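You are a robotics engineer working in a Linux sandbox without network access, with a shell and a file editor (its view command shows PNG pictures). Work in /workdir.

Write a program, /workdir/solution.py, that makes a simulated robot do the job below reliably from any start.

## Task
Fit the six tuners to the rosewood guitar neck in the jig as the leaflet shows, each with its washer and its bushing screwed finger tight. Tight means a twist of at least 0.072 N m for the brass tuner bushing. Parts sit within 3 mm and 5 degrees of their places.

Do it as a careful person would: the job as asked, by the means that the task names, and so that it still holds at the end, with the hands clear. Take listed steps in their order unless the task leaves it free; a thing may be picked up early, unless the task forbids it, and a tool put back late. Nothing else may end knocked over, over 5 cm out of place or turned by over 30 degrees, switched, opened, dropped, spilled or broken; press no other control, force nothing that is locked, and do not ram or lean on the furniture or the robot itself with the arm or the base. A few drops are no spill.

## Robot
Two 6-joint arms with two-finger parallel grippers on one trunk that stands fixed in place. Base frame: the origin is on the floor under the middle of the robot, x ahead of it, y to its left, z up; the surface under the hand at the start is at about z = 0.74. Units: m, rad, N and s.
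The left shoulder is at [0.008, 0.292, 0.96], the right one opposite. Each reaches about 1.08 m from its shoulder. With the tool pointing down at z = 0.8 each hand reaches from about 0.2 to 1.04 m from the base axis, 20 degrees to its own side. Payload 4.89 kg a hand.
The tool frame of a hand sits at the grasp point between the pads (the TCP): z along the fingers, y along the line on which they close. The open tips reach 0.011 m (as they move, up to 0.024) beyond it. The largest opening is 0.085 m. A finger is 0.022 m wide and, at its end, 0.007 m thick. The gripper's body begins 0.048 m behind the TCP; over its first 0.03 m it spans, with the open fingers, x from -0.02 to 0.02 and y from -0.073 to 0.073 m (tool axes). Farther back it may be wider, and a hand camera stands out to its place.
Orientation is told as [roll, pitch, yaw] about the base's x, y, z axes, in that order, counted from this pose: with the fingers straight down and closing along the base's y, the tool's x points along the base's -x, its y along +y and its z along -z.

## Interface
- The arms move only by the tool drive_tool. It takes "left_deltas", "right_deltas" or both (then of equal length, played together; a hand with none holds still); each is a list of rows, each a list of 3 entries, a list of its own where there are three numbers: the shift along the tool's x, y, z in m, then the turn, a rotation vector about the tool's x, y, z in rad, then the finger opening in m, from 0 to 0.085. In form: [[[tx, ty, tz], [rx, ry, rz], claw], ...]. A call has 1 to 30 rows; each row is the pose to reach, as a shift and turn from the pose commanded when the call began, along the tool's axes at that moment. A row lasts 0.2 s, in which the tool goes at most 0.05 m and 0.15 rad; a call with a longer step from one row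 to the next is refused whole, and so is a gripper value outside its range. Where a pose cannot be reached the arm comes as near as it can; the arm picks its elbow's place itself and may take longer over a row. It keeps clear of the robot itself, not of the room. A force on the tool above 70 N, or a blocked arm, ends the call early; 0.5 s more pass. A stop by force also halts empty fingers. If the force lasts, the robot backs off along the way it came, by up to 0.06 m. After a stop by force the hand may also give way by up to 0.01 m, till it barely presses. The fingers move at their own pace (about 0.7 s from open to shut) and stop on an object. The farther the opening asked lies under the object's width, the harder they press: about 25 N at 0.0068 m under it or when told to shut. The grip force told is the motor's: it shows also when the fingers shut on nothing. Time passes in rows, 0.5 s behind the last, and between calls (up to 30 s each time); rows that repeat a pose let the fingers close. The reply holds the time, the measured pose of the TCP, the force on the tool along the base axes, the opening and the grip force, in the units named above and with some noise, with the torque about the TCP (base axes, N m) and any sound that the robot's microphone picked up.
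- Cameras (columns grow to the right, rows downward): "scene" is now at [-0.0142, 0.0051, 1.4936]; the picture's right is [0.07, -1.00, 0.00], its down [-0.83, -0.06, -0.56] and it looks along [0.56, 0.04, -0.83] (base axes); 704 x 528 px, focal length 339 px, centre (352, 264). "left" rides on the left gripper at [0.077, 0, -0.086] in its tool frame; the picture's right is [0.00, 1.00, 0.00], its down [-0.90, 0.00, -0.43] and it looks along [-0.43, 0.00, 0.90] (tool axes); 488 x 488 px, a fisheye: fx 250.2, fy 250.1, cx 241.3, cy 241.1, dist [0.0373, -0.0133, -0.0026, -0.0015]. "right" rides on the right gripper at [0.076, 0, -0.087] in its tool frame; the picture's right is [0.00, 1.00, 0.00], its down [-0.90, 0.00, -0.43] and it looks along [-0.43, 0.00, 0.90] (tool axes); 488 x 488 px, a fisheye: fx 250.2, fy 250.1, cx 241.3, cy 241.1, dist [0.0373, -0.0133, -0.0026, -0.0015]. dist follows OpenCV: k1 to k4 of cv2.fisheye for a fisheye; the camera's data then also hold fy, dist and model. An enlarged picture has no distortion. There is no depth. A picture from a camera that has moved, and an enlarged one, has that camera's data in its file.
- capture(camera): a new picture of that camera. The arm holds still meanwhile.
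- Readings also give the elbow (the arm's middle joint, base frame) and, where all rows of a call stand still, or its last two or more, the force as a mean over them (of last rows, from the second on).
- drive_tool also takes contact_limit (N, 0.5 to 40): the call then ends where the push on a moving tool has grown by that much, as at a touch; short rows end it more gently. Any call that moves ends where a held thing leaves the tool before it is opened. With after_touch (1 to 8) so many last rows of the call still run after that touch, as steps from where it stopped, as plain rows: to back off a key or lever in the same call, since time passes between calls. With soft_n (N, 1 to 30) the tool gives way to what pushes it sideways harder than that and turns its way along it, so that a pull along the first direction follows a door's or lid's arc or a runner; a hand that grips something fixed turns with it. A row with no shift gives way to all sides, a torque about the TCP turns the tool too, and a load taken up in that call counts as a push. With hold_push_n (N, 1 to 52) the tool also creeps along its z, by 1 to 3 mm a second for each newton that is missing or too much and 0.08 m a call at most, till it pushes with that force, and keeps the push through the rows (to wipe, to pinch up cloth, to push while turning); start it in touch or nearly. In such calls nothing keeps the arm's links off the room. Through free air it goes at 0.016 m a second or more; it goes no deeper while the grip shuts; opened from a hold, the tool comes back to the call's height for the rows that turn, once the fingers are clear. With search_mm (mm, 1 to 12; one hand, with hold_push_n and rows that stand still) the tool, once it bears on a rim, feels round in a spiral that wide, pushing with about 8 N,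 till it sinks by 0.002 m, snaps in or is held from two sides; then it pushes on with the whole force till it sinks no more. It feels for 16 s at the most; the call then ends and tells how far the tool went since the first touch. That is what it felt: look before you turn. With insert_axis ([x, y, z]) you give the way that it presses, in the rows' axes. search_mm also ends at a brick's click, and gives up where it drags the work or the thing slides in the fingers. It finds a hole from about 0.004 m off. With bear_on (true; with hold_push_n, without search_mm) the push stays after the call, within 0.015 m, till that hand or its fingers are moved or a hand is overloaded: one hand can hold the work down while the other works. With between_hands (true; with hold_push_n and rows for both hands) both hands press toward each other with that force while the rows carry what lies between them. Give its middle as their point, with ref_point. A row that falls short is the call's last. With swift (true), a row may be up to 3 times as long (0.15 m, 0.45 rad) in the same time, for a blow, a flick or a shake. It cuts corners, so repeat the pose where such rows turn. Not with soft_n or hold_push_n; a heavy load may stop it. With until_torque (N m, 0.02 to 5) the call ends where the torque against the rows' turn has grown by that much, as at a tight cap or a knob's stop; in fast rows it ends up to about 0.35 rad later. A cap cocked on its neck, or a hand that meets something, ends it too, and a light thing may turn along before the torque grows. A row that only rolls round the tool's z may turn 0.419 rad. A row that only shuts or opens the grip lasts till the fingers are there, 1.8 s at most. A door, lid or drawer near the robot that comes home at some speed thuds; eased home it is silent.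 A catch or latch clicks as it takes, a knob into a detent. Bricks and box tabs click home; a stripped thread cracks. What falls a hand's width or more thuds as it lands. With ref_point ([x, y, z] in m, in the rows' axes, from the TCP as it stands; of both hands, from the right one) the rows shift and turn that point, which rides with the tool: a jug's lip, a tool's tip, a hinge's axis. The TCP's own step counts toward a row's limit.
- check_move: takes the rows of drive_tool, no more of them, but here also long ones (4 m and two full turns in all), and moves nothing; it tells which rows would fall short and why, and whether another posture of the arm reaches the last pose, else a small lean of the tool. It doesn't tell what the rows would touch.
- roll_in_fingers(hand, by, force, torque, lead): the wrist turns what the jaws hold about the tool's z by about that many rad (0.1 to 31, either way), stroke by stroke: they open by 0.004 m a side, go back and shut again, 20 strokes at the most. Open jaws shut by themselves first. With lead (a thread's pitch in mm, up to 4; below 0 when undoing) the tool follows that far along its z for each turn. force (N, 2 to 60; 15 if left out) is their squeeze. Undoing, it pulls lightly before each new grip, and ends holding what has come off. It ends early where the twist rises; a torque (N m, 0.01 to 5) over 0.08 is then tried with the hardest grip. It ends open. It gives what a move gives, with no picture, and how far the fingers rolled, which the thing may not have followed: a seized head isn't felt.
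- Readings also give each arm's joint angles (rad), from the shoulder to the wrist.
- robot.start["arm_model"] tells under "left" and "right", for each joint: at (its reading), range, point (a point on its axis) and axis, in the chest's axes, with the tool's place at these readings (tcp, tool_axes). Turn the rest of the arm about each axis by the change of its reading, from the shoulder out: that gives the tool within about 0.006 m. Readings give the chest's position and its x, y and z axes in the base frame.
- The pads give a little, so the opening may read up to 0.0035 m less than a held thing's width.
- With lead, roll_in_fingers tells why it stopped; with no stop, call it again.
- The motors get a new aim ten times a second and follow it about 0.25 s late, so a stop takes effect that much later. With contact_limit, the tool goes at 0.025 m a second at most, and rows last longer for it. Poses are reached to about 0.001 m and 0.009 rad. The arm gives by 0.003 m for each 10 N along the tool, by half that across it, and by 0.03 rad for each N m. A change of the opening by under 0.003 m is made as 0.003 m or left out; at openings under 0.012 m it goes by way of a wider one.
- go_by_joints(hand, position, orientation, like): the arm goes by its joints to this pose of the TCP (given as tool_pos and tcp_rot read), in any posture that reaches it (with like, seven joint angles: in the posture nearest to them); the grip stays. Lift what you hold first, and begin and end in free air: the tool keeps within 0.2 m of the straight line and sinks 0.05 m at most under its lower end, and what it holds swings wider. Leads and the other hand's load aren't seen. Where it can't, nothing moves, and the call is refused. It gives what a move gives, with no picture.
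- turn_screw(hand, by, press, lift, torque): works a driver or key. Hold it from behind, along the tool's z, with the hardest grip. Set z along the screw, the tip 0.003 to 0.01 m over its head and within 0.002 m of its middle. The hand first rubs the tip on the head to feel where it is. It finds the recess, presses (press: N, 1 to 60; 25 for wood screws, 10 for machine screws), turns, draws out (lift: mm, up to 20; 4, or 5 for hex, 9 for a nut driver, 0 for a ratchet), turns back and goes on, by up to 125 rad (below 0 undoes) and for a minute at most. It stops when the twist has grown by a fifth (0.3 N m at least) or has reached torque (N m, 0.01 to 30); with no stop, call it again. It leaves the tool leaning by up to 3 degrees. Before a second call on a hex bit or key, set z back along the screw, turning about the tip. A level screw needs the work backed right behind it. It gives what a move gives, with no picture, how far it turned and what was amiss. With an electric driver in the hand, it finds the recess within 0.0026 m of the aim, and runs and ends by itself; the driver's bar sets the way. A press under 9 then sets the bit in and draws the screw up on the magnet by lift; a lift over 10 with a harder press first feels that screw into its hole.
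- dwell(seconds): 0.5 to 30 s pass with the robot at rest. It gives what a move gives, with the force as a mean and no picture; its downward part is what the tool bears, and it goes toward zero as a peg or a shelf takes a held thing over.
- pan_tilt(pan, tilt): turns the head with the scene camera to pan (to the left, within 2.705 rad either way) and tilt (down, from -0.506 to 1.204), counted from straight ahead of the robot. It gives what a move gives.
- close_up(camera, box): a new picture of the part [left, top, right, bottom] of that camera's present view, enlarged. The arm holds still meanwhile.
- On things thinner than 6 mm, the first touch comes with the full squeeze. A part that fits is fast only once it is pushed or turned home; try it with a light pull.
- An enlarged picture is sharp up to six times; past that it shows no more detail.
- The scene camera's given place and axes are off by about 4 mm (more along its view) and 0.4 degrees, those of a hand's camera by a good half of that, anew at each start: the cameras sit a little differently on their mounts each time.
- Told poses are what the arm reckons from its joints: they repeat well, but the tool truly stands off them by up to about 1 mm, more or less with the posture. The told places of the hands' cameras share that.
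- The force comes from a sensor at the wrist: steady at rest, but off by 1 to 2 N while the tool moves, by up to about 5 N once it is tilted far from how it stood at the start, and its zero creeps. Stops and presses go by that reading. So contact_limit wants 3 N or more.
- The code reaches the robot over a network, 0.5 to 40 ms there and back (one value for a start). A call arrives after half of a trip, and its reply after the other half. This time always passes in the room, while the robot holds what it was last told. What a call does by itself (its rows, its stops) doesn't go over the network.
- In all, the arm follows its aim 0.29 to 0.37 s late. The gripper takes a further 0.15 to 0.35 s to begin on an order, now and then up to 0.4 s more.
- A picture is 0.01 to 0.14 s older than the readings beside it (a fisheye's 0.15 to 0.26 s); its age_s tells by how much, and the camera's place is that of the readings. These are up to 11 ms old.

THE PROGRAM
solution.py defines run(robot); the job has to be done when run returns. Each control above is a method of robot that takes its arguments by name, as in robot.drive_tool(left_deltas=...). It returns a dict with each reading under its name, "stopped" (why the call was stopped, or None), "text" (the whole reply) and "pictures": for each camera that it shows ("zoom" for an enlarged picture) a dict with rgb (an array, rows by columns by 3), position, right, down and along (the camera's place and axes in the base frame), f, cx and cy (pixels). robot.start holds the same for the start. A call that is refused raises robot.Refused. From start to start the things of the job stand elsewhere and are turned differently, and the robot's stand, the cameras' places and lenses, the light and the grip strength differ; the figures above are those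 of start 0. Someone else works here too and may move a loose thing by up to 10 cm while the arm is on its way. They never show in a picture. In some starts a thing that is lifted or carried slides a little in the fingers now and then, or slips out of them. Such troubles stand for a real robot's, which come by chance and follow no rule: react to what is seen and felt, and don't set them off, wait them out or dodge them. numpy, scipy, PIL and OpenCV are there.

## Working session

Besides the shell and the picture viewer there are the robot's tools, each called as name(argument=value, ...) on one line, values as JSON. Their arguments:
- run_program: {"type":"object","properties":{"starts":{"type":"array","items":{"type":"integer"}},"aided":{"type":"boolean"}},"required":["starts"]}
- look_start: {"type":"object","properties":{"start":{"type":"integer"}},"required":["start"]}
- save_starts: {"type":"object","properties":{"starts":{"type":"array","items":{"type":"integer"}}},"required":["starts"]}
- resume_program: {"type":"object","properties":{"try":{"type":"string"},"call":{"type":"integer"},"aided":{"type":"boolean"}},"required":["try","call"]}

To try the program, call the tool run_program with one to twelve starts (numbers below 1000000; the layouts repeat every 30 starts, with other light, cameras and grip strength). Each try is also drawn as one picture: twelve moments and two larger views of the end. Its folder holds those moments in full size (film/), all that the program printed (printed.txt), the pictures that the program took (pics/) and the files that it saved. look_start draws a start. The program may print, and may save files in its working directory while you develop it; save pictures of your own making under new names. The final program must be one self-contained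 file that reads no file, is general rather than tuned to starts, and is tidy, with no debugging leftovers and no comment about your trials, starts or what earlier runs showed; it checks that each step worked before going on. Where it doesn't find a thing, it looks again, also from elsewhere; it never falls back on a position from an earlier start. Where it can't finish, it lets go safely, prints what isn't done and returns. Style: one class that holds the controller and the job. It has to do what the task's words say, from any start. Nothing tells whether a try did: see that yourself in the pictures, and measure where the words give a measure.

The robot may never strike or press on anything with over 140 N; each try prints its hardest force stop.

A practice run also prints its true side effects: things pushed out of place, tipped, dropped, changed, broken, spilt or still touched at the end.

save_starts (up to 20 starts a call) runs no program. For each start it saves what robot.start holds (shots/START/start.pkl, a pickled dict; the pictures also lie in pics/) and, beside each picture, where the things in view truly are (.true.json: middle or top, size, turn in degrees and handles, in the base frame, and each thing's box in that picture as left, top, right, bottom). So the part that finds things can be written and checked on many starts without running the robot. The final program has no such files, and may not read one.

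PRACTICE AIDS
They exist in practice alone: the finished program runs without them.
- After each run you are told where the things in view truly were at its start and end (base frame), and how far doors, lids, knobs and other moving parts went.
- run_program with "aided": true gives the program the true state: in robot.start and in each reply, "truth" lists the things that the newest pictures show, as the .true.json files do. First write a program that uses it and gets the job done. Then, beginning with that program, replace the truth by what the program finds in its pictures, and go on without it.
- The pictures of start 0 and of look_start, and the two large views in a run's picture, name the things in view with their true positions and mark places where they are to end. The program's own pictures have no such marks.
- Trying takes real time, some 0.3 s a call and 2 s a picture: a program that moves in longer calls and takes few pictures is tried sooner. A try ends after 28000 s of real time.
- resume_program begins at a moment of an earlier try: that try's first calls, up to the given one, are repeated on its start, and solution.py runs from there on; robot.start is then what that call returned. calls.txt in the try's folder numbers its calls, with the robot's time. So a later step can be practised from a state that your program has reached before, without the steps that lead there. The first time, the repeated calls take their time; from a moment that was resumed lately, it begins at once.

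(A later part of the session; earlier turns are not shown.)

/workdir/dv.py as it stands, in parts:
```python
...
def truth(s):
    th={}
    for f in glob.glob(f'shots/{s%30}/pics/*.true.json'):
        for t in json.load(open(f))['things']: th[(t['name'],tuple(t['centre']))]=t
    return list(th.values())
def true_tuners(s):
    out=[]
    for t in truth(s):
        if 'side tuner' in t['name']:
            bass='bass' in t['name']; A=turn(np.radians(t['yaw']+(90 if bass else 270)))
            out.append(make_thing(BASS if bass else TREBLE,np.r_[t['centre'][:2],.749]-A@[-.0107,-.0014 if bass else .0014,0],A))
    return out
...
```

```bash
cd /workdir; cat src/80_bushings.py src/85_job.py src/90_run.py; cat build.py x.py dv.py; cat tr.sh ev.sh; ls
```

```text
    # ------------------------------------------------------------ the bushings

    def clutter(self, bushing, view):
        """A plan, in half millimetres, of what stands round a bushing above the ground that it lies on."""
        own = silhouette(view, placed(bushing.kind.solid, bushing.position, bushing.axes)).astype(np.float32)
        plan, grid = plan_view(view, np.dstack([greenness(view), brassiness(view), own]),
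                               bushing.position + 4 * MM * UP, 0.04, 0.5 * MM)
        green, brass = plan[..., 0], plan[..., 1]
        others = 1 - cv2.dilate(plan[..., 2], np.ones((9, 9), np.uint8))
        if np.average(green, weights=cv2.dilate(plan[..., 2], np.ones((15, 15), np.uint8)) * others) < 0.5:
            return np.maximum(green, brass) * others, grid
        narrow = cv2.morphologyEx(1 - green, cv2.MORPH_TOPHAT, np.ones((36, 36), np.uint8))
        return np.maximum(narrow, brass) * others, grid

    def bushing_grasps(self, hand, bushing, above):
        """Grasps of a loose bushing, the best first: square on it, clear of its neighbours and the jig."""
        clutter, grid = self.clutter(bushing, above)
        lying = is_among(bushing, LYING)
        rated = []
        for turned in np.arange(0, 360, 15):
            askew = abs((turned + 45) % 90 - 45) if lying else abs(turned % 60 - 30)
            endwise = lying and (turned + 45) % 180 >= 90
            point = np.array([-4.5 * MM * (endwise or askew > 20 and lying), 0, 6 * MM])
            places = [(0, TIP + np.array([shift, 0, -5]) * MM) for shift in (-9, -7, -5, 0, 5, 7, 9)]
            places += [(pitch * DEG, pad_corner(pitch * DEG, 5.3 * MM)) for pitch in (18, 30, 42)]
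            for pitch, at in places:
                grasp = make_grasp(point, turned * DEG, pitch, (19 + askew / 15) * MM, 14 * MM, at=at)
                pose = self.grasp_pose(hand, bushing, grasp)
                if not 0.27 < self.distance(hand, pose[:3] - 0.21 * tool_axes(pose)[:, 2]) < 0.92:
                    continue
                fingers, links = placed([FINGER_POINTS, LINK_POINTS], pose[:3], tool_axes(pose))
                low = fingers[fingers[:, 2] < self.floor + 13 * MM]
                crowded = map_coordinates(clutter, (low - grid[0, 0])[:, :2].T / (0.5 * MM), order=1).mean()
                cost = 150 * crowded + 10 * self.in_jig(np.vstack([fingers, links])).any() + askew / 15 + 0.5 * endwise
                cost += 4 * pitch if pitch else (at[0] / (8 * MM)) ** 4 + 0.1 * abs(at[0] + 5 * MM * (not lying)) / MM
                rated.append((cost + self.setbacks * self.dice.random(), grasp))
        rated.sort(key=lambda pair: pair[0])
        self.note("grasps", hand, [(round(c, 1), round(g.turned / DEG), round(g.pitch / DEG), round(g.at[0] * 1000)) for c, g in rated[:4]])  #dev
        return [grasp for _, grasp in rated[:15]]

    def in_jig(self, points):
        """Which points lie in the room that the jig, the neck and the tuners take up."""
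        x, y, z = ((points - self.jig.position) @ self.jig.axes).T
        return (z < 35 * MM) & (y < 0.09) & (abs(x) < np.where((y > -0.07) & (z > -5 * MM), 62 * MM, 44 * MM))

    def lay_ready(self, bushing, above):
        """Bring a bushing a step nearer to lying on free mat with its head toward the left."""
        hand, grasp = self.choose(bushing, lambda hand: self.bushing_grasps(hand, bushing, above))
        if hand == RIGHT:
            spot = self.free_spot(self.on_mat(-0.11, -0.13), 22 * MM)
        else:
            spot = self.staging_spot()
        self.hover(hand, bushing, grasp)
        bushing = self.pinpoint(hand, bushing, above, LYING if is_among(bushing, LYING) else STANDING)
        held = self.take(hand, bushing, grasp)
        yaw, pitch = self.outward(hand, spot), grasp.pitch
        if hand == LEFT and not pitch:
            if is_among(bushing, LYING):
                yaw = self.wrist_yaw(hand, spot, 90 * DEG + grasp.turned)
            else:
                yaw, pitch = 90 * DEG, 72 * DEG
        self.put_down(hand, held, grasp, spot, yaw, pitch)

    def staging_spot(self):
        if self.staging is None:
            self.staging = self.free_spot(self.on_mat(0, 0.15), 45 * MM)
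        return self.staging

    def set_bushing(self, place):
        """Take a lying bushing with the hand leaning, swing it upright and let it down over a post."""
        bushing, above = self.find(BUSHINGS, FRONT_TILES, 0.04)
        if (self.staging is None or np.linalg.norm(bushing.position - self.staging) > 0.025
                or not is_among(bushing, LYING) or abs(wrap(yaw_of(bushing.axes) - 90 * DEG)) > 25 * DEG):
            self.lay_ready(bushing, above)
            return False
        self.travel(LEFT, pose_for(TIP, bushing.position + 30 * MM * UP, 0.0), 19 * MM)
        bushing = self.pinpoint(LEFT, bushing, above, LYING)
        grasp = make_grasp(bushing.kind.head, np.pi, -45 * DEG, 19 * MM, 14 * MM, at=pad_corner(-45 * DEG, 5.5 * MM))
        self.hover(LEFT, bushing, grasp)
        held = self.take(LEFT, bushing, grasp)
        held = make_thing(HEAD, point_of(held, held.kind.head), held.axes @ held.kind.frame)
        upright = self.jig.axes @ turn(-90 * DEG)
        top = self.seats[place] + POST_HEIGHT * UP
        pose = self.carrying_pose(held, top, upright, 90 * DEG)
        pose[:3] = top - tool_axes(pose) @ BETWEEN_FINGERS
        self.lift(LEFT, 0.06)
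        self.travel(LEFT, pose)
        self.check_grip(LEFT, grasp)
        top = find_circles(self.look(LEFT, top, 0.012), top, [2.2 * MM, 3 * MM], 2.5 * MM)
        self.note("top", (top - self.seats[place]) * 1000)  #dev
        face = point_of(self.from_tool(LEFT, held), HEAD_HEIGHT / 2 * UP)
        bore = find_circles(self.look(LEFT, face, 0.012), face, [3.2 * MM, 3.45 * MM], 3 * MM)
        self.note("bore", (bore - face) * 1000)  #dev
        end = self.to_tool(LEFT, make_thing(HEAD, bore - (HEAD_HEIGHT + THREAD_LENGTH) * UP, upright))
        self.move(LEFT, self.carrying_pose(end, top + 2 * MM * UP, upright, 90 * DEG), hold=2)
        self.thread_on(LEFT, end.position, top, 10 * MM, 6)
        self.release(LEFT, grasp.opening, 30 * MM)
        if self.bushing_on(place) is None:
            raise LookupError("the bushing does not stand on its post")

    def bushing_on(self, place):
        """The head of the bushing on a post as two views show it, or None."""
        seat = self.seats[place]
        middle = self.wrist_yaw(LEFT, seat, 0.0)
        views = []
        for yaw in sorted([middle - 60 * DEG, middle + 60 * DEG], key=lambda yaw: abs(yaw - self.aim[LEFT][3])):
            self.travel(LEFT, pose_for(TIP, seat + 29 * MM * UP, yaw), 22 * MM)
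            views.append(self.look(LEFT, seat + 8 * MM * UP, 0.016))
        guesses = [make_thing(HEAD, seat + height * MM * UP, turn(yaw * DEG)) for height in (4, 8, 12) for yaw in (0, 30)]
        head = max((refine(guess, views, (1, 1, 3, 1, 1, 15), (3, 2, 1, 0.5, 0.4)) for guess in guesses),
                   key=lambda head: head.score)
        self.note("head", (head.position - seat) * 1000, yaw_of(head.axes) / DEG, head.score)  #dev
        return head if head.score > 0.4 and np.linalg.norm((head.position - seat)[:2]) < 2.5 * MM else None

    def reach_round(self, axis, yaw):
        """Put the open fingers round a bushing's head, with their tips just over the washer."""
        tips = axis + 3.5 * MM * UP
        self.travel(LEFT, pose_for(TIP, tips, yaw), 22 * MM)
        self.settle(LEFT, TIP, tips)

    def roll(self, angle, torque):
        """Turn a bushing in the fingers, stroke by stroke; True if its twist stopped them."""
        reply = self.call("roll_in_fingers", hand=LEFT, by=angle, force=15, torque=torque,
                          lead=np.sign(angle) * THREAD_PITCH_MM)
        self.aim[LEFT], self.claw[LEFT] = self.pose(LEFT), self.width(LEFT)
        return "twist" in (reply["stopped"] or "")

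    def screw_down(self, place):
        """Run a bushing down its thread until its head meets the washer."""
        axis = self.seats[place]
        for _ in range(4):
            self.reach_round(axis, self.aim[LEFT][3])
            if self.roll(11.8, 0.1):
                break
        self.release(LEFT, 22 * MM, 26 * MM)
        head = self.bushing_on(place)
        if head is None or head.position[2] - axis[2] > WASHER_TOP + HEAD_HEIGHT / 2 + 1.2 * MM:
            raise LookupError("the bushing's head is not down on its washer")
        return self.snug(axis, yaw_of(head.axes) + 30 * DEG)

    def snug(self, axis, flats):
        """With the fingers on the head's flats, turn it on by small steps till the wrist feels twice
        the twist that is needed, or the fingers ride up the corners with less; False if it is not tight."""
        self.reach_round(axis, self.wrist_yaw(LEFT, axis, flats, 60 * DEG))
        zero = np.mean([self.call("dwell", seconds=0.5)["left_moment"][2] for _ in range(3)])
        self.set_claw({LEFT: 0.0})
        twists = [0.0]
        while len(twists) < 20 and min(twists[-2:]) < 2 * TIGHT:
            self.move(LEFT, self.aim[LEFT] - [0, 0, 0, 5 * DEG, 0, 0])
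            twists.append(self.now["left_moment"][2] - zero)
        self.note("twists", np.round(twists, 3))  #dev
        self.release(LEFT, 22 * MM, 26 * MM)
        return bool(sorted(twists)[-2] > 1.4 * TIGHT)

    # ------------------------------------------------------------ the job

    def let_go(self):
        """Put back what the hands still hold, open them and lift them clear."""
        shut = [hand for hand in (LEFT, RIGHT) if self.claw[hand] == 0]
        holding = [hand for hand in self.taken_at if self.width(hand) > 3 * MM]
        if any(np.linalg.norm(self.aim[hand] - self.taken_at[hand]) > 3 * MM for hand in holding):
            clear = self.floor + 0.11
            for poses in (self.aim, self.taken_at):
                self.drive({hand: raised(poses[hand], clear - poses[hand][2]) for hand in holding}, step=0.02)
            self.drive({hand: self.taken_at[hand] for hand in holding}, step=4 * MM, contact_limit=4)
        if shut:
            self.set_claw({hand: min(max(self.width(hand) + 10 * MM, 22 * MM), WIDE) for hand in shut})
        for hand, aim in list(self.aim.items()):
            if aim[2] < self.floor + 0.1:
                self.drive({hand: raised(aim, self.floor + 0.11 - aim[2])}, step=0.02)

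    def insist(self, step, *place):
        """Repeat a step until it is done. A step gives False when it has made headway but is not done yet."""
        if (step.__name__, place) in self.done: return  #dev
        self.setbacks = 0
        for _ in range(12):
            self.checkpoint((step.__name__, place))  #dev
            try:
                if step(*place) is not False:
                    self.done.append((step.__name__, place))  #dev
                    return
            except (LookupError, RuntimeError, self.robot.Refused) as trouble:
                self.note("TROUBLE", trouble)  #dev
                print("trouble", _calls, step.__name__, place, trouble)  #dev
                self.let_go()
                self.setbacks += 1
                if self.setbacks == 4:
                    raise RuntimeError(str(trouble)) from trouble
        raise RuntimeError("the step makes no headway")

    def work(self):
        steps = [("finding the jig", self.find_jig), ("measuring the jig", self.calibrate_left),
                 ("measuring the right camera", self.calibrate_right)]
        steps += [(f"tuner {place + 1}", self.fit_tuner, place) for place in range(6)]
        steps += [("lowering the neck", self.lower_neck), ("checking the neck", self.check_neck)]
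        steps += [(f"washer {place + 1}", self.fit_washer, place) for place in range(6)]
        for place in range(6):
            steps += [(f"bushing {place + 1}", self.set_bushing, place),
                      (f"tightening bushing {place + 1}", self.screw_down, place)]
        try:
            while steps:
                self.insist(*steps[0][1:])
                steps.pop(0)
            print("All six tuners are fitted, each with its washer and its bushing tight.")
        except RuntimeError as trouble:
            print(f"Stopped because {trouble}. Not done: {', '.join(step[0] for step in steps)}.")
        self.let_go()
        for hand in (LEFT, RIGHT):
            self.drive({hand: raised(self.aim[hand], 1.08 - self.aim[hand][2])})
        self.checkpoint("end")  #dev


def run(robot):
    TunerFitter(robot).work()
"""build.py [final | state-file] [extra.py]"""
import sys,glob,base64,re
src=''.join(open(f).read() for f in sorted(glob.glob('/workdir/src/*.py')))
a=sys.argv[1:]
if a[:1]==['final']:
    out=''.join(l for l in src.splitlines(True) if not l.rstrip().endswith('#dev'))
else:
    st=[x for x in a if x.endswith('.state')]; ex=[x for x in a if x.endswith('.py')]
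    out=src+open('/workdir/devtail.py').read()+'_STATE=%r\n'%(base64.b64encode(open(st[0],'rb').read()).decode() if st else '')+''.join(open(x).read() for x in ex)
compile(out,'solution.py','exec'); open('/workdir/solution.py','w').write(out); print(len(out.splitlines()),'lines')
_sd = Dev.screw_down
def screw_down(self, place):
    return _sd(self, place) if place == 0 else None
Dev.screw_down = screw_down
import pickle,glob,json,sys,os
for _f in sorted(glob.glob('/workdir/src/[0-4]*.py')): exec(open(_f).read())
np.set_printoptions(precision=4,suppress=True,linewidth=170)
def load(run,s='*'): return pickle.load(open(glob.glob(f'runs/{run:03d}_start{s}/log.pkl')[0],'rb'))
def save(fn,im): cv2.imwrite(fn,np.ascontiguousarray(im[...,::-1]))
def draw(view,parts,hiding=[],k=1,im=None,col=(255,0,255)):
    if im is None: im=cv2.resize(view.rgb,None,fx=k,fy=k,interpolation=cv2.INTER_CUBIC)
    a,b,s,n=outline(view,parts,hiding,3); uv=project(view,np.vstack(parts)); P=uv[a]+(uv[b]-uv[a])*s[:,None]
    for p in (P+.5)*k-.5:
        x,y=int(round(p[0])),int(round(p[1]))
        if 0<=x<im.shape[1] and 0<=y<im.shape[0]: im[y:y+(k>1)+1,x:x+(k>1)+1]=col
    return im
def tile(ims,cols):
    h=max(i.shape[0] for i in ims); w=max(i.shape[1] for i in ims); out=np.zeros((h*((len(ims)+cols-1)//cols),w*cols,3),np.uint8)
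    for k,i in enumerate(ims):
        if i.ndim==2: i=np.repeat((np.clip(i,0,1)*255).astype(np.uint8)[...,None],3,2)
        out[k//cols*h:k//cols*h+i.shape[0],k%cols*w:k%cols*w+i.shape[1]]=i
    return out
import zlib
def rd(fn): return pickle.loads(zlib.decompress(open(glob.glob(fn)[0],'rb').read()))
def view(run,s,call): return rd(f'runs/{run:03d}_start{s}*/dbg/{call:04d}.view')
def truth(s):
    th={}
    for f in glob.glob(f'shots/{s%30}/pics/*.true.json'):
        for t in json.load(open(f))['things']: th[(t['name'],tuple(t['centre']))]=t
    return list(th.values())
def true_tuners(s):
    out=[]
    for t in truth(s):
        if 'side tuner' in t['name']:
            bass='bass' in t['name']; A=turn(np.radians(t['yaw']+(90 if bass else 270)))
            out.append(make_thing(BASS if bass else TREBLE,np.r_[t['centre'][:2],.749]-A@[-.0107,-.0014 if bass else .0014,0],A))
    return out
def matcol(v):
    red,blue,rgb=colours(v,1.2); g=(red<-.1)&(blue<0.1)&(rgb[...,1]>40)
    return np.array([np.median(red[g]),np.median(blue[g])]) if g.mean()>.05 else None
_G={}
def wb(run,s,call):
    if (run,s) not in _G: _G[run,s]=white_balance(rd(sorted(glob.glob(f'runs/{run:03d}_start{s}/dbg/*.view'))[0]))
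    v=rd(f'runs/{run:03d}_start{s}/dbg/{call:04d}.view'); v.rgb=np.minimum(v.rgb*_G[run,s],255).astype(np.uint8); return v
def calls(run,s): return [int(os.path.basename(f)[:4]) for f in sorted(glob.glob(f'runs/{run:03d}_start{s}/dbg/*.view'))]
def label(g,t,sc=1):
    if g.ndim==2: g=np.repeat((np.clip(g,0,1)*255).astype(np.uint8)[...,None],3,2)
    g=cv2.resize(np.ascontiguousarray(g),None,fx=sc,fy=sc,interpolation=cv2.INTER_AREA); cv2.putText(g,str(t),(4,14),0,.5,(255,255,0),1); return g
#!/bin/bash
# tr.sh run start from to : compact trace
f=$(ls -d runs/$(printf %03d $1)_start$2 runs/$(printf %03d $1)_start$2_* 2>/dev/null | head -1)/trace.txt
awk -v a=$3 -v b=$4 '/^[0-9]+ [0-9.]+ /{n=$1} n>=a&&n<=b' $f | grep -v 'check_move  | every' | sed -E 's/ drive_tool//; s/ +/ /g; s/np\.float64\(([^)]*)\)/\1/g; s/\{.camera.: .(left|right).\}/\1/; s/\{.contact_limit.: ([0-9.]+)\}/CL\1/; s/stopped in row [0-9]+ \((left|right) hand\): //; s/\| $//' | cut -c1-${5:-200}
#!/bin/bash
# ev.sh run start from to [width]: events only, each with the number of the last call
f=$(ls -d runs/$(printf %03d $1)_start$2 runs/$(printf %03d $1)_start$2_* 2>/dev/null | head -1)/trace.txt
awk -v a=$3 -v b=$4 '/^[0-9]+ [0-9.]+ /{n=$1} n>=a&&n<=b&&/^(>>|==|   fit|Trace)/{print n, $0}' $f | sed -E 's/np\.float64\(([^)]*)\)/\1/g; s/ +/ /g; s/([0-9]\.[0-9]{2})[0-9]{3,}/\1/g; s/ tuner//g' | cut -c1-${5:-160}
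build.py
cal1.py
cal2.py
cal3.py
dev.py
devtail.py
dm.py
dv.py
e.py
ed.py
ev.sh
lib0.py
lint.py
mont.py
mount0.npy
picks.py
pics
runs
shots
solution.py
src
start0
strip.py
summ.py
t.py
t2.py
tr.sh
v
x.py
```

```bash
cd /workdir; cat devtail.py; cat ed.py; cat picks.py; cat dm.py; ls runs | tail -30; nproc; free -g; df -h . | tail -1
```

```text
# ======================================================== development harness
import pickle, base64, zlib, os, time, traceback
np.set_printoptions(precision=4, suppress=True, linewidth=200)
_trace = open('trace.txt', 'w')
def _say(*a): print(*a, file=_trace, flush=True)
os.makedirs('dbg', exist_ok=True)
_count = [0]
def _dump(o): return zlib.compress(pickle.dumps(o), 1)
_fit = fit_outlines
def fit_outlines(images, scene, guess, spread, reaches, **k):
    x, shares = _fit(images, scene, guess, spread, reaches, **k)
    ims = {}
    for view, parts, hiding in scene(x):
        im = ims.setdefault(id(view.rgb), view.rgb.copy())
        a, b, s, n = outline(view, parts, hiding, 4); uv = project(view, np.vstack(parts))
        for u, v in np.round(uv[a] + (uv[b] - uv[a]) * s[:, None]).astype(int):
            if 0 <= u < im.shape[1] and 0 <= v < im.shape[0]: im[v, u] = (255, 0, 255)
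    _count[0] += 1
    cv2.imwrite(f'dbg/{_calls[0]:04d}_{_count[0]}.jpg', np.hstack(list(ims.values()))[..., ::-1], [1, 92])
    _say(f'   fit {_calls[0]:04d}_{_count[0]}', np.round((x - np.array(guess)) * 1000, 2), np.round(shares, 2))
    return x, shares
_calls = [0]
class Dev(TunerFitter):
    def call(self, name, **a):
        _calls[0] += 1
        r = super().call(name, **a)
        o = {k: v for k, v in a.items() if 'deltas' not in k and k != 'box'}
        line = f'{_calls[0]} {self.now["clock"]} {name} {o or ""}'
        for h in (LEFT, RIGHT):
            if name != 'check_move' and (h + '_deltas' in a or a.get('hand') == h):
                n = self.now
                line += f' {h[0]} {np.round(self.pose(h) * 1000, 1)} w{n[h + "_width"] * 1000:.1f} g{n[h + "_finger_force"]} F{n[h + "_wrist_force"]} M{n[h + "_moment"]}'
        extra = [l for l in r['text'].split('\n') if not l.startswith(('clock', 'left_', 'right_', 'chest', 'head pan', 'left joints', 'right joints'))]
        if name not in ('close_up', 'capture'): line += ' | ' + ' '.join(extra)[:430].replace('the force on the tool changed by as much as was asked; the commanded pose now lies on the row\'s line, as far along as the tool got', 'TOUCH')
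        _say(line)
        if name == 'close_up' and r.get('truth'): _say('T', [(t['name'][-7:], t['centre'], t['yaw'], t['tilt'], t['foot_top_z']) for t in r['truth'] if ('bushing' in t['name'] or 'washer' in t['name']) and t['centre'][2] > .78])
        return r
    def look(self, *a):
        v = super().look(*a)
        open(f'dbg/{_calls[0]:04d}.view', 'wb').write(_dump(v))
        return v
    def note(self, *a): _say('>>', *a)
    def keep(self, name, *o): open(f'dbg/{name}.pkl', 'wb').write(_dump(o))
    def checkpoint(self, name):
        st = {k: v for k, v in vars(self).items() if k not in ('robot', 'now')}
        st['lens'] = {h: {**l, 'rgb': np.zeros((l['rgb'].shape[0], 0))} for h, l in self.lens.items()}
        f = open(f'dbg/{_calls[0]:04d}.state', 'wb'); p = _P(f); p.dump((st, _calls[0])); f.close()
        _say('== checkpoint', _calls[0], name)
_KINDS = {v.name: v for v in list(globals().values()) if isinstance(v, SimpleNamespace) and hasattr(v, 'tint')}
class _P(pickle.Pickler):
    def persistent_id(self, o): return o.name if isinstance(o, SimpleNamespace) and hasattr(o, 'tint') else None
class _U(pickle.Unpickler):
    def persistent_load(self, n): return _KINDS[n]
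def run(robot):
    import io
    if _STATE:
        job = Dev.__new__(Dev); st, _calls[0] = _U(io.BytesIO(base64.b64decode(_STATE))).load()
        vars(job).update(staging=None, setbacks=0, dice=np.random.default_rng(0)); vars(job).update(st); job.robot = robot; job.now = robot.start
        if 'left_tool_pos' not in job.now: job.now = robot.dwell(seconds=0.5)
    else: job = Dev(robot)
    try: _MAIN(job)
    except Exception: _say(traceback.format_exc()); raise
def _MAIN(job): job.work()
def sub(f,a,b):
    f='/workdir/src/'+f if not f.startswith('/') else f
    s=open(f).read(); assert s.count(a)==1,(f,a,s.count(a)); open(f,'w').write(s.replace(a,b))
def cut(f,a,b,new):
    f='/workdir/src/'+f; s=open(f).read(); assert s.count(a)==1,(f,a,s.count(a)); i=s.index(a); j=s.index(b,i) if b else len(s)
    open(f,'w').write(s[:i]+new+s[j:])
import re,glob,sys,collections
C=collections.Counter(); 
for d in sorted(g for r in sys.argv[1:] for g in glob.glob(f'runs/{int(r):03d}_start*')):
    step=None;hold=None;out=[];n=0
    for l in open(d+'/trace.txt'):
        if l.startswith('== '): step=re.findall(r"'(\w+)'",l); step=step[0] if step else ''
        m=re.match(r'(\d+) ([\d.]+) drive_tool.*? ([lr]) \[(.*?)\] w([\d.]+) g([\d.]+)',l)
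        if not m: continue
        w,g=float(m[5]),float(m[6]); p=[float(x) for x in m[4].split()]
        if hold is None and g>8 and w>3 and step!='screw_down':
            t={'fit_tuner':'post' if w<10 else 'body','lower_neck':'neck','fit_washer':'washer','set_bushing':'bush45' if p[4]<-600 else 'bush'}.get(step,step)
            hold=(t,float(m[2]),g); C[t]+=1; n+=1
        elif hold and 'left the tool' in l: out.append(f'{m[1]}:{hold[0]}#{n} after {float(m[2])-hold[1]:.1f}s'); C[hold[0]+' slip']+=1; hold=None
        elif hold and g<1 and w>10: hold=None; G=g
        if hold: last=hold[2]
    print(d[5:],'picks',n,'grip',last if n else 0,out)
print(sorted(C.items()))
"""dm.py run start cols scale calls... : montage of debug fits/views"""
from dv import *
run,s,cols,sc=int(sys.argv[1]),sys.argv[2],int(sys.argv[3]),float(sys.argv[4]); ims=[]
d=sorted(glob.glob(f'runs/{run:03d}_start{s}/dbg')+glob.glob(f'runs/{run:03d}_start{s}_*/dbg'))[0]
for c in sys.argv[5:]:
    if c.endswith('v'): got=[rd(f'{d}/{int(c[:-1]):04d}.view').rgb]
    else:
        fs=sorted(glob.glob(f'{d}/{int(c):04d}_*.jpg'),key=lambda f:int(f.split('_')[-1][:-4]))
        if fs: im=cv2.imread(fs[-1])[...,::-1]; got=[im[:,k:k+488] for k in range(0,im.shape[1],488)]
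        else: got=[rd(f'{d}/{int(c):04d}.view').rgb]
    for g in got:
        g=cv2.resize(np.ascontiguousarray(g),None,fx=sc,fy=sc,interpolation=cv2.INTER_AREA); cv2.putText(g,c,(4,14),0,.5,(255,255,0),1); ims.append(g)
save('v/a.png',tile(ims,cols))
014_start0
015_start0
016_start0
017_start17
017_start20
017_start4
017_start8
018_start0
019_start0
020_start0
021_start0
022_start0
023_start0
024_start0
025_start0
026_start0
027_start0
027_start1
028_start1
028_start10
028_start11
028_start13
028_start17
028_start2
028_start20
028_start21
028_start3
028_start4
028_start8
028_start9
2
               total        used        free      shared  buff/cache   available
Mem:               3           0           3           0           0           3
Swap:              0           0           0
/dev/vda        252G  3.3G   78G   4% /
```

View /workdir/start0/pics/000_scene.png

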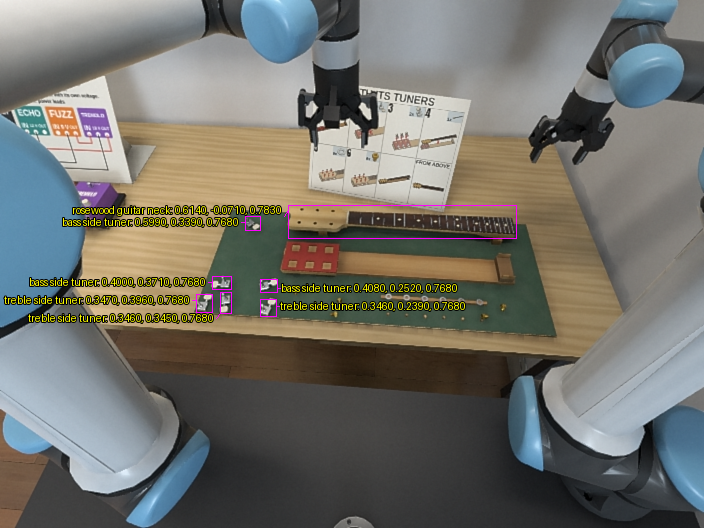

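```bash
cd /workdir; python3 picks.py 17 27 28; for s in 1 4 8 9 10 11 21; do echo "--- $s"; cat runs/028_start$s/printed.txt | cut -c1-150 | tail -8; done
```

```text
017_start17 picks 0 grip 0 []
017_start20 picks 0 grip 0 []
017_start4 picks 0 grip 0 []
017_start8 picks 0 grip 0 []
027_start0 picks 26 grip 24.3 []
027_start1 picks 7 grip 41.5 []
028_start1 picks 14 grip 41.5 ['216:post#6 after 5.4s']
028_start10 picks 7 grip 32.5 []
028_start11 picks 4 grip 21.0 ['59:post#1 after 2.7s']
028_start13 picks 29 grip 41.8 []
028_start17 picks 27 grip 25.9 ['816:bush#25 after 6.5s']
028_start2 picks 26 grip 40.6 []
028_start20 picks 28 grip 20.5 ['61:post#1 after 4.4s']
028_start21 picks 13 grip 31.8 ['349:washer#11 after 5.3s']
028_start3 picks 26 grip 36.4 []
028_start4 picks 2 grip 31.0 []
028_start8 picks 28 grip 26.4 []
028_start9 picks 6 grip 35.0 []
[('body', 75), ('bush', 48), ('bush slip', 1), ('bush45', 41), ('neck', 9), ('post', 18), ('post slip', 3), ('washer', 52), ('washer slip', 1)]
--- 1
trouble [216] fit_tuner (4,) the left arm was stopped on its way
trouble [441] fit_washer (2,) the washer has moved
trouble [499] fit_washer (4,) the washer has moved
trouble [512] fit_washer (4,) the washer has moved
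trouble [523] fit_washer (4,) the washer has moved
trouble [539] fit_washer (4,) the washer has moved
Stopped because the washer has moved. Not done: washer 5, washer 6, bushing 1, tightening bushing 1, bushing 2, tightening bushing 2, bushing 3, tight
--- 4
trouble [177] fit_tuner (2,) no loose bass tuner is to be seen
trouble [217] fit_tuner (2,) no loose bass tuner is to be seen
trouble [257] fit_tuner (2,) no loose bass tuner is to be seen
trouble [297] fit_tuner (2,) no loose bass tuner is to be seen
Stopped because no loose bass tuner is to be seen. Not done: tuner 3, tuner 4, tuner 5, tuner 6, lowering the neck, checking the neck, washer 1, washe
--- 8
trouble [521] set_bushing (0,) something is in the way of the upright bushing
trouble [531] set_bushing (0,) something is in the way of the bushing
trouble [541] set_bushing (0,) something is in the way of the bushing
trouble [775] set_bushing (3,) the left arm was stopped on its way
trouble [808] set_bushing (3,) something is in the way of the upright bushing
trouble [896] set_bushing (3,) the left arm was stopped on its way
trouble [921] set_bushing (3,) something is in the way of the upright bushing
Stopped because something is in the way of the upright bushing. Not done: bushing 4, tightening bushing 4, bushing 5, tightening bushing 5, bushing 6,
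--- 9
trouble [267] fit_tuner (5,) no loose treble tuner is to be seen
trouble [282] fit_tuner (5,) no loose treble tuner is to be seen
trouble [297] fit_tuner (5,) no loose treble tuner is to be seen
trouble [312] fit_tuner (5,) no loose treble tuner is to be seen
Stopped because no loose treble tuner is to be seen. Not done: tuner 6, lowering the neck, checking the neck, washer 1, washer 2, washer 3, washer 4, 
--- 10
trouble [280] fit_tuner (5,) no loose treble tuner is to be seen
trouble [313] fit_tuner (5,) the treble tuner does not sit in its pocket
trouble [320] fit_tuner (5,) the treble tuner has moved
trouble [341] fit_tuner (5,) no loose treble tuner is to be seen
Stopped because no loose treble tuner is to be seen. Not done: tuner 6, lowering the neck, checking the neck, washer 1, washer 2, washer 3, washer 4, 
--- 11
trouble [59] fit_tuner (0,) the left arm was stopped on its way
trouble [70] fit_tuner (0,) the bass tuner has moved
trouble [186] fit_tuner (2,) no loose bass tuner is to be seen
trouble [209] fit_tuner (2,) no loose bass tuner is to be seen
trouble [232] fit_tuner (2,) no loose bass tuner is to be seen
trouble [255] fit_tuner (2,) no loose bass tuner is to be seen
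Stopped because no loose bass tuner is to be seen. Not done: tuner 3, tuner 4, tuner 5, tuner 6, lowering the neck, checking the neck, washer 1, washe
--- 21
trouble [349] fit_washer (3,) the left arm was stopped on its way
trouble [411] fit_washer (5,) the washer has moved
trouble [427] fit_washer (5,) the fingers do not hold the part
trouble [442] fit_washer (5,) something is in the way of the washer
trouble [458] fit_washer (5,) the fingers do not hold the part
Stopped because the fingers do not hold the part. Not done: washer 6, bushing 1, tightening bushing 1, bushing 2, tightening bushing 2, bushing 3, tig
```

```bash
cd /workdir; python3 - <<'E'
from dv import *
for s in range(30):
    T=truth(s)
    N=[t for t in T if 'neck' in t['name']][0]['centre']
    out=[]
    for t in true_tuners(s):
        r=np.linalg.norm(t.position[:2]-[0.008,0.292])
        out.append(f"{t.kind.name[0]}({t.position[0]:.2f},{t.position[1]:.2f}) r{r:.2f}"+('*' if r>0.9 or r<0.28 else ''))
    print(s,N[:2],' '.join(out))
E
```

```text
0 [0.614, -0.071] b(0.60,0.35) r0.60 b(0.40,0.36) r0.40 b(0.40,0.26) r0.40 t(0.34,0.24) r0.33 t(0.36,0.35) r0.35 t(0.34,0.40) r0.34
1 [0.514, -0.071] b(0.41,0.32) r0.40 b(0.35,0.29) r0.34 b(0.29,0.26) r0.28 t(0.24,0.39) r0.26* t(0.26,0.34) r0.26* t(0.49,0.39) r0.49
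2 [0.814, -0.021] b(0.53,0.28) r0.52 b(0.55,0.44) r0.56 b(0.60,0.33) r0.60 t(0.68,0.44) r0.69 t(0.84,0.32) r0.83 t(0.83,0.44) r0.83
3 [0.564, -0.021] b(0.36,0.40) r0.37 b(0.57,0.32) r0.56 b(0.29,0.38) r0.29 t(0.49,0.40) r0.49 t(0.35,0.32) r0.34 t(0.41,0.35) r0.41
4 [0.514, -0.071] b(0.53,0.30) r0.52 b(0.39,0.38) r0.39 b(0.29,0.24) r0.28 t(0.42,0.39) r0.43 t(0.42,0.30) r0.41 t(0.25,0.37) r0.25*
5 [0.514, -0.021] b(0.37,0.39) r0.38 b(0.28,0.31) r0.27* b(0.33,0.44) r0.36 t(0.40,0.35) r0.40 t(0.46,0.34) r0.46 t(0.52,0.41) r0.52
6 [0.714, -0.021] b(0.58,0.39) r0.58 b(0.70,0.35) r0.69 b(0.45,0.40) r0.45 t(0.62,0.44) r0.63 t(0.45,0.31) r0.44 t(0.69,0.44) r0.70
7 [0.614, -0.021] b(0.37,0.38) r0.37 b(0.36,0.31) r0.35 b(0.48,0.39) r0.48 t(0.44,0.34) r0.44 t(0.59,0.32) r0.59 t(0.45,0.43) r0.47
8 [0.514, -0.021] b(0.41,0.31) r0.40 b(0.43,0.38) r0.43 b(0.25,0.36) r0.25* t(0.28,0.31) r0.27* t(0.52,0.34) r0.52 t(0.33,0.40) r0.34
9 [0.514, -0.071] b(0.53,0.30) r0.52 b(0.49,0.36) r0.49 b(0.34,0.40) r0.35 t(0.43,0.33) r0.42 t(0.26,0.29) r0.25* t(0.26,0.23) r0.26*
10 [0.564, -0.071] b(0.29,0.25) r0.29 b(0.30,0.38) r0.30 b(0.56,0.33) r0.55 t(0.50,0.28) r0.49 t(0.31,0.31) r0.30 t(0.40,0.40) r0.41
11 [0.514, -0.021] b(0.33,0.44) r0.35 b(0.24,0.29) r0.24* b(0.41,0.44) r0.43 t(0.50,0.33) r0.49 t(0.25,0.44) r0.28 t(0.40,0.35) r0.40
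12 [0.614, -0.021] b(0.44,0.32) r0.43 b(0.63,0.40) r0.63 b(0.47,0.40) r0.48 t(0.40,0.38) r0.41 t(0.36,0.31) r0.35 t(0.35,0.39) r0.35
13 [0.564, -0.021] b(0.31,0.37) r0.31 b(0.57,0.34) r0.56 b(0.30,0.44) r0.33 t(0.55,0.44) r0.56 t(0.39,0.39) r0.39 t(0.31,0.30) r0.30
14 [0.514, -0.021] b(0.49,0.35) r0.48 b(0.31,0.32) r0.31 b(0.24,0.30) r0.23* t(0.39,0.44) r0.41 t(0.37,0.33) r0.36 t(0.53,0.44) r0.54
15 [0.564, -0.071] b(0.34,0.40) r0.35 b(0.39,0.40) r0.40 b(0.30,0.35) r0.30 t(0.48,0.28) r0.48 t(0.39,0.27) r0.38 t(0.56,0.30) r0.56
16 [0.514, -0.021] b(0.36,0.45) r0.39 b(0.33,0.34) r0.32 b(0.27,0.42) r0.29 t(0.51,0.43) r0.52 t(0.49,0.34) r0.48 t(0.26,0.34) r0.26*
17 [0.614, -0.021] b(0.36,0.36) r0.36 b(0.33,0.31) r0.32 b(0.47,0.35) r0.46 t(0.52,0.44) r0.54 t(0.46,0.43) r0.48 t(0.60,0.38) r0.60
18 [0.514, -0.021] b(0.27,0.30) r0.26* b(0.26,0.44) r0.29 b(0.51,0.39) r0.51 t(0.43,0.37) r0.43 t(0.26,0.35) r0.26* t(0.39,0.36) r0.38
19 [0.514, -0.121] b(0.26,0.35) r0.26* b(0.29,0.29) r0.28* b(0.39,0.24) r0.38 t(0.44,0.28) r0.43 t(0.37,0.28) r0.36 t(0.56,0.22) r0.55
20 [0.514, -0.021] b(0.51,0.39) r0.51 b(0.27,0.40) r0.28 b(0.24,0.34) r0.24* t(0.39,0.38) r0.39 t(0.36,0.44) r0.38 t(0.32,0.33) r0.31
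21 [0.914, -0.021] b(0.90,0.35) r0.90 b(0.75,0.36) r0.75 b(0.71,0.31) r0.70 t(0.71,0.44) r0.72 t(0.84,0.37) r0.83 t(0.85,0.31) r0.84
22 [0.514, -0.071] b(0.42,0.30) r0.41 b(0.26,0.34) r0.26* b(0.49,0.30) r0.48 t(0.54,0.28) r0.53 t(0.25,0.39) r0.26* t(0.40,0.35) r0.39
23 [0.614, -0.021] b(0.36,0.30) r0.35 b(0.60,0.32) r0.59 b(0.50,0.43) r0.51 t(0.33,0.39) r0.34 t(0.58,0.42) r0.58 t(0.48,0.34) r0.48
24 [0.514, -0.071] b(0.51,0.38) r0.51 b(0.37,0.31) r0.36 b(0.26,0.36) r0.26* t(0.47,0.39) r0.47 t(0.44,0.33) r0.44 t(0.25,0.30) r0.24*
25 [0.564, -0.021] b(0.56,0.32) r0.55 b(0.34,0.41) r0.35 b(0.41,0.35) r0.40 t(0.46,0.34) r0.45 t(0.31,0.34) r0.30 t(0.54,0.45) r0.55
26 [0.514, -0.071] b(0.46,0.31) r0.45 b(0.25,0.28) r0.24* b(0.30,0.28) r0.29 t(0.37,0.26) r0.37 t(0.27,0.34) r0.27* t(0.40,0.32) r0.40
27 [0.714, -0.021] b(0.57,0.39) r0.57 b(0.67,0.44) r0.67 b(0.47,0.41) r0.48 t(0.44,0.37) r0.44 t(0.66,0.37) r0.66 t(0.72,0.39) r0.72
28 [0.514, -0.071] b(0.44,0.28) r0.43 b(0.48,0.39) r0.48 b(0.35,0.32) r0.34 t(0.25,0.27) r0.24* t(0.24,0.35) r0.23* t(0.52,0.31) r0.51
29 [0.614, -0.121] b(0.34,0.24) r0.34 b(0.40,0.33) r0.39 b(0.50,0.24) r0.50 t(0.51,0.33) r0.51 t(0.59,0.27) r0.58 t(0.62,0.33) r0.61
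```

```bash
cd /workdir; for s in 1 2 3 4 8 9 10 11 13 17 20 21; do echo "$s: $(grep -h '>> depth' runs/028_start$s/trace.txt | sed -E 's/.*\[(.*)\]/\1/' | awk '{printf "%.1f ", $3}') | $(grep -h '>> held' runs/028_start$s/trace.txt | awk '{printf "%.2f ", $NF}')"; done; for p in "11 50 62" "20 52 63" "17 808 818" "21 342 351"; do echo "-- $p"; ./tr.sh 28 $p 330; done
```

```text
1: -3.8 -4.1 -3.7 -3.9 -3.9 -4.2  | 0.84 0.84 0.86 0.98 0.95 0.96 1.00 0.99 0.98 1.00 
2: -4.8 -4.9 -4.6 -4.1 -4.1 -4.1  | 1.00 0.98 1.00 0.98 0.93 1.00 1.00 0.99 0.99 0.99 1.00 1.00 
3: -4.5 -4.7 -4.3 -5.1 -4.0 -4.3  | 0.99 1.00 0.99 0.98 0.96 0.98 0.98 0.98 1.00 0.99 1.00 0.99 
4: -4.7 -4.7  | 0.98 0.97 
8: -4.9 -4.8 -4.7 -3.9 -4.2 -4.2  | 0.98 0.99 1.00 0.98 1.00 0.98 0.98 0.99 0.95 0.99 1.00 0.99 
9: -1.3 -4.2 -4.2 -4.1 -4.1  | 0.98 0.99 0.99 1.00 0.98 
10: -4.5 -4.5 -4.5 -4.3 -4.6 -1.7  | 0.99 0.98 1.00 1.00 1.00 0.73 
11: -4.2 -4.3  | 0.98 0.98 
13: -4.3 -4.5 -4.4 -3.7 -3.8 -4.0 -4.1  | 0.84 0.96 0.93 0.93 0.98 0.98 0.93 1.00 1.00 0.99 1.00 0.99 0.99 
17: -4.3 -4.4 -3.9 -4.2 -4.3 -4.1  | 0.99 0.99 0.98 0.96 1.00 0.98 1.00 1.00 1.00 1.00 1.00 1.00 
20: -4.0 -4.3 -4.4 -5.1 -4.0 -4.1  | 0.98 0.97 0.99 0.86 1.00 0.93 1.00 0.99 0.95 1.00 1.00 1.00 
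21: -4.5 -4.6 -4.4 -4.2 -4.4 -4.3  | 0.98 0.94 0.99 0.98 1.00 0.92 1.00 0.97 0.96 0.97 0.99 
-- 11 50 62
50 66.9 l [ 444.7 318.4 989.5 -260. 141. 0. ] w11.5 g0.0 F[0.6, 0.2, -0.2] M[-0.04, 0.07, 0.02] 
51 66.9 close_up left
T []
52 68.8 l [ 249.7 284.2 859.3 -623. 351. 2. ] w11.5 g0.0 F[0.8, 1.3, -0.1] M[-0.19, 0.11, 0.12] 
53 70.2 l [ 250.1 284.3 824.3 -625. 351. 2. ] w19.6 g0.1 F[0.8, 1.7, -0.4] M[-0.25, 0.11, 0.14] 
54 70.2 close_up left
T []
 fit 0054_5 [-0.22 -0.01 1.03 0. 0. 19.89] [0.76 0.87]
>> fits [('bass tuner', 1.0, 0.76)]
 fit 0054_6 [ 0.33 0.16 0. -0. 0. -1.5 ] [0.86]
 fit 0054_7 [ 0. 0. -0. 0. 0. 0.16] [0.87]
55 71.2 l [ 250.2 284.4 824.3 -606. 351. 2. ] w19.6 g0.0 F[0.6, 1.5, -0.2] M[-0.22, 0.08, 0.11] 
56 73.3 CL3.0 l [ 249.8 284.1 794. -606. 351. 2. ] w19.6 g0.1 F[0.6, 1.4, -0.5] M[-0.19, 0.09, 0.12] 
57 74.9 l [ 249.9 284.1 794. -606. 351. 2. ] w5.6 g18.9 F[0.7, 1.1, -0.2] M[-0.17, 0.08, 0.1] 
58 76.1 l [ 249.9 284.1 794. -606. 351. 2. ] w5.6 g19.3 F[0.7, 1.6, -0.3] M[-0.22, 0.1, 0.13] 
59 77.6 l [ 250.7 284.5 823.9 -606. 351. 2. ] w0.0 g17.3 F[0.3, 0.8, -0.4] M[-0.09, 0.06, 0.07] | the held thing left the tool; the commanded pose is now the measured one
>> TROUBLE the left arm was stopped on its way
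60 79.0 l [ 250.7 284.5 823.8 -606. 351. 2. ] w22.1 g0.0 F[0.3, 1.0, -0.5] M[-0.12, 0.05, 0.08] 
61 80.2 l [ 250.7 284.5 823.8 -606. 351. 2. ] w22.1 g0.1 F[0.3, 0.9, 0.0] M[-0.14, 0.04, 0.08] 
62 81.2 l [ 250.1 284.6 859.6 -606. 349. 2. ] w22.1 g0.1 F[0.5, 1.7, -0.6] M[-0.23, 0.07, 0.12] 
== checkpoint 62 ('fit_tuner', (0,))
-- 20 52 63
52 70.0 l [ 281.7 394. 858.9 -106. 349. -2. ] w12.5 g0.1 F[0.9, -0.9, -1.2] M[0.15, 0.2, -0.05] 
53 71.5 l [ 281.6 394.2 824.7 -107. 351. -2. ] w20.3 g0.1 F[0.9, -1.3, -1.2] M[0.18, 0.2, -0.07] 
54 71.5 close_up left
T []
 fit 0054_5 [-0.11 -0.06 -0.15 0. -0. -6.28] [0.84 1. ]
>> fits [('bass tuner', -0.2, 0.84)]
 fit 0054_6 [-0.04 -0.01 0. 0. -0. -0.69] [1.]
 fit 0054_7 [-0. -0. 0. 0. -0. -0.01] [1.]
55 72.5 l [ 281.7 394. 823.6 -115. 350. -2. ] w20.3 g0.1 F[0.8, -1.2, -0.9] M[0.18, 0.17, -0.06] 
56 74.8 CL3.0 l [ 281.8 394.4 793.9 -115. 350. -2. ] w20.3 g0.1 F[0.8, -0.8, -1.3] M[0.12, 0.19, -0.04] 
57 76.3 l [ 281.7 394.4 793.9 -115. 350. -2. ] w5.6 g18.8 F[0.8, -1.0, -0.8] M[0.15, 0.16, -0.04] 
58 77.5 l [ 281.7 394.4 793.9 -115. 350. -2. ] w5.6 g18.7 F[0.6, -0.9, -1.0] M[0.13, 0.16, -0.04] 
59 79.0 l [ 281.6 394.3 824. -115. 350. -2. ] w5.6 g18.9 F[0.7, -1.2, -1.3] M[0.17, 0.15, -0.09] 
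60 79.9 l [ 281.8 394.5 859.4 -115. 350. -2. ] w1.6 g1.4 F[1.1, -0.7, -1.4] M[0.13, 0.23, -0.05] 
61 80.7 l [ 301.6 383.2 859.2 -141. 354. 0. ] w0.0 g15.7 F[0.4, -1.2, -1.2] M[0.19, 0.13, -0.07] | the held thing left the tool; the commanded pose is now the measured one
>> TROUBLE the left arm was stopped on its way
62 82.0 l [ 301.4 383.5 859.1 -143. 353. -2. ] w22.1 g0.1 F[0.4, -0.9, -1.1] M[0.14, 0.13, -0.05] 
63 83.3 l [ 301.4 383.5 859.1 -143. 353. -2. ] w22.1 g0.0 F[0.2, -0.8, -0.9] M[0.12, 0.09, -0.04] 
== checkpoint 63 ('fit_tuner', (0,))
-- 17 808 818
808 1224.1 l [ 377.8 -291.4 804.1 -2604. 2. -2. ] w18.7 g0.0 F[-0.5, -0.6, -0.6] M[0.09, -0.09, 0.03] 
809 1224.1 close_up left
T [(' washer', [0.462, 0.25, 0.799], -90.0, 0, [0.798, 0.799]), (' washer', [0.463, 0.206, 0.799], -93.0, 0, [0.798, 0.799]), (' washer', [0.463, 0.161, 0.799], -93.0, 0, [0.798, 0.799]), (' washer', [0.511, 0.249, 0.799], -90.0, 0, [0.798, 0.799]), (' washer', [0.511, 0.161, 0.799], -88.0, 0, [0.798, 0.799]), (' washer', [0.512
 fit 0809_178 [ 0.01 -0.02 -0.54 -0. 0. -4.06] [0.93 1. ]
 fit 0809_179 [ -0.33 -0.03 -2.09 0. -0. -20.94] [0.76 0.72]
>> fits [('bushing', 0.2, 0.93), ('tilted bushing', -0.9, 0.72)]
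 fit 0809_180 [-0.12 0.01 -0. -0. -0. -1.46] [1.]
 fit 0809_181 [-0. 0. -0. -0. -0. -0.11] [1.]
810 1225.2 l [ 377.8 -291.4 804.1 -2604. 2. -2. ] w18.7 g0.1 F[-0.6, -0.5, -0.8] M[0.07, -0.1, 0.03] 
811 1227.4 CL3.0 l [ 377.7 -291.3 773.6 -2603. 2. -2. ] w18.7 g0.0 F[-1.1, -0.8, -0.7] M[0.13, -0.17, 0.02] 
812 1228.7 l [ 377.6 -291.3 773.6 -2613. 2. -2. ] w13.6 g25.4 F[-0.9, -0.8, -0.5] M[0.14, -0.13, 0.01] 
813 1230.0 l [ 377.7 -291.3 773.6 -2611. 2. -2. ] w13.6 g25.3 F[-0.9, -0.9, -0.4] M[0.15, -0.14, 0.02] 
814 1231.4 l [ 377.7 -291.3 804.1 -2613. 2. -2. ] w13.6 g25.2 F[-0.6, -1.0, -1.2] M[0.16, -0.12, 0.0] 
815 1232.5 l [ 377.4 -291. 858.5 -2611. 2. -2. ] w13.6 g26.0 F[-1.1, -0.5, -1.5] M[0.08, -0.15, 0.0] 
816 1235.2 l [ 415.9 -64.8 858.6 -1142. 0. 4. ] w0.0 g21.2 F[-0.9, 0.1, -1.1] M[0.02, -0.11, 0.0] | the held thing left the tool; the commanded pose is now the measured one
>> TROUBLE the left arm was stopped on its way
817 1236.5 l [ 415.8 -64.9 858.7 -1142. 0. 4. ] w22.0 g0.1 F[-0.3, -0.6, -0.6] M[0.1, -0.05, 0.03] 
818 1237.8 l [ 415.8 -64.9 858.7 -1142. 0. 4. ] w22.0 g0.0 F[-0.9, -0.5, -0.7] M[0.08, -0.12, 0.03] 
== checkpoint 818 ('set_bushing', (5,))
-- 21 342 351
342 441.0 close_up left
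T [(' washer', [0.763, 0.162, 0.799], -90.0, 0, [0.798, 0.799]), (' washer', [0.763, 0.206, 0.799], -90.0, 0, [0.798, 0.799]), (' washer', [0.764, 0.25, 0.799], -90.0, 0, [0.798, 0.799])]
 fit 0342_70 [0.06 0.07 0.48 0. 0. 4. ] [1. 1. 1. 1.]
>> fits [('washer', 7.5, 1.0)]
 fit 0342_71 [-0.04 0.25 -0. 0. 0. 2.6 ] [1. 1.]
343 441.9 l [ 694.1 -220. 809.3 -1567. -2. -3. ] w20.9 g0.1 F[0.2, 0.3, -0.1] M[-0.03, 0.06, 0.0] 
344 444.1 CL3.0 l [ 693.9 -219.6 779. -1567. -2. -3. ] w20.9 g0.0 F[0.2, 0.1, 0.1] M[-0.01, 0.04, 0.0] 
345 445.3 l [ 693.9 -219.7 779.1 -1567. -2. -2. ] w14.5 g31.8 F[0.3, 0.0, 0.3] M[0.0, 0.06, 0.0] 
346 446.5 l [ 693.9 -219.7 779.1 -1567. -2. -2. ] w14.5 g31.5 F[0.4, 0.0, 0.1] M[0.01, 0.08, -0.01] 
347 447.9 l [ 693.8 -219.9 809.3 -1567. -2. -3. ] w14.5 g31.7 F[0.2, -0.5, -0.7] M[0.06, 0.05, -0.01] 
348 448.9 l [ 693.9 -219.7 857.9 -1567. -2. -3. ] w14.5 g31.6 F[-0.4, 0.2, -0.5] M[-0.02, -0.06, -0.01] 
349 450.6 l [ 763.4 9. 857.2 -1567. -5. -2. ] w0.0 g24.9 F[-1.0, 0.2, 0.4] M[-0.04, -0.13, 0.0] | the held thing left the tool; the commanded pose is now the measured one
>> TROUBLE the left arm was stopped on its way
350 451.8 l [ 763.7 9.2 857.2 -1567. -5. -2. ] w22.0 g0.1 F[-0.4, 0.0, 0.3] M[0.0, -0.05, -0.01] 
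351 453.0 l [ 763.7 9.2 857.1 -1567. -5. -2. ] w22.0 g0.1 F[-0.3, -0.1, 0.3] M[0.0, -0.04, -0.01] 
== checkpoint 351 ('fit_washer', (3,))
```

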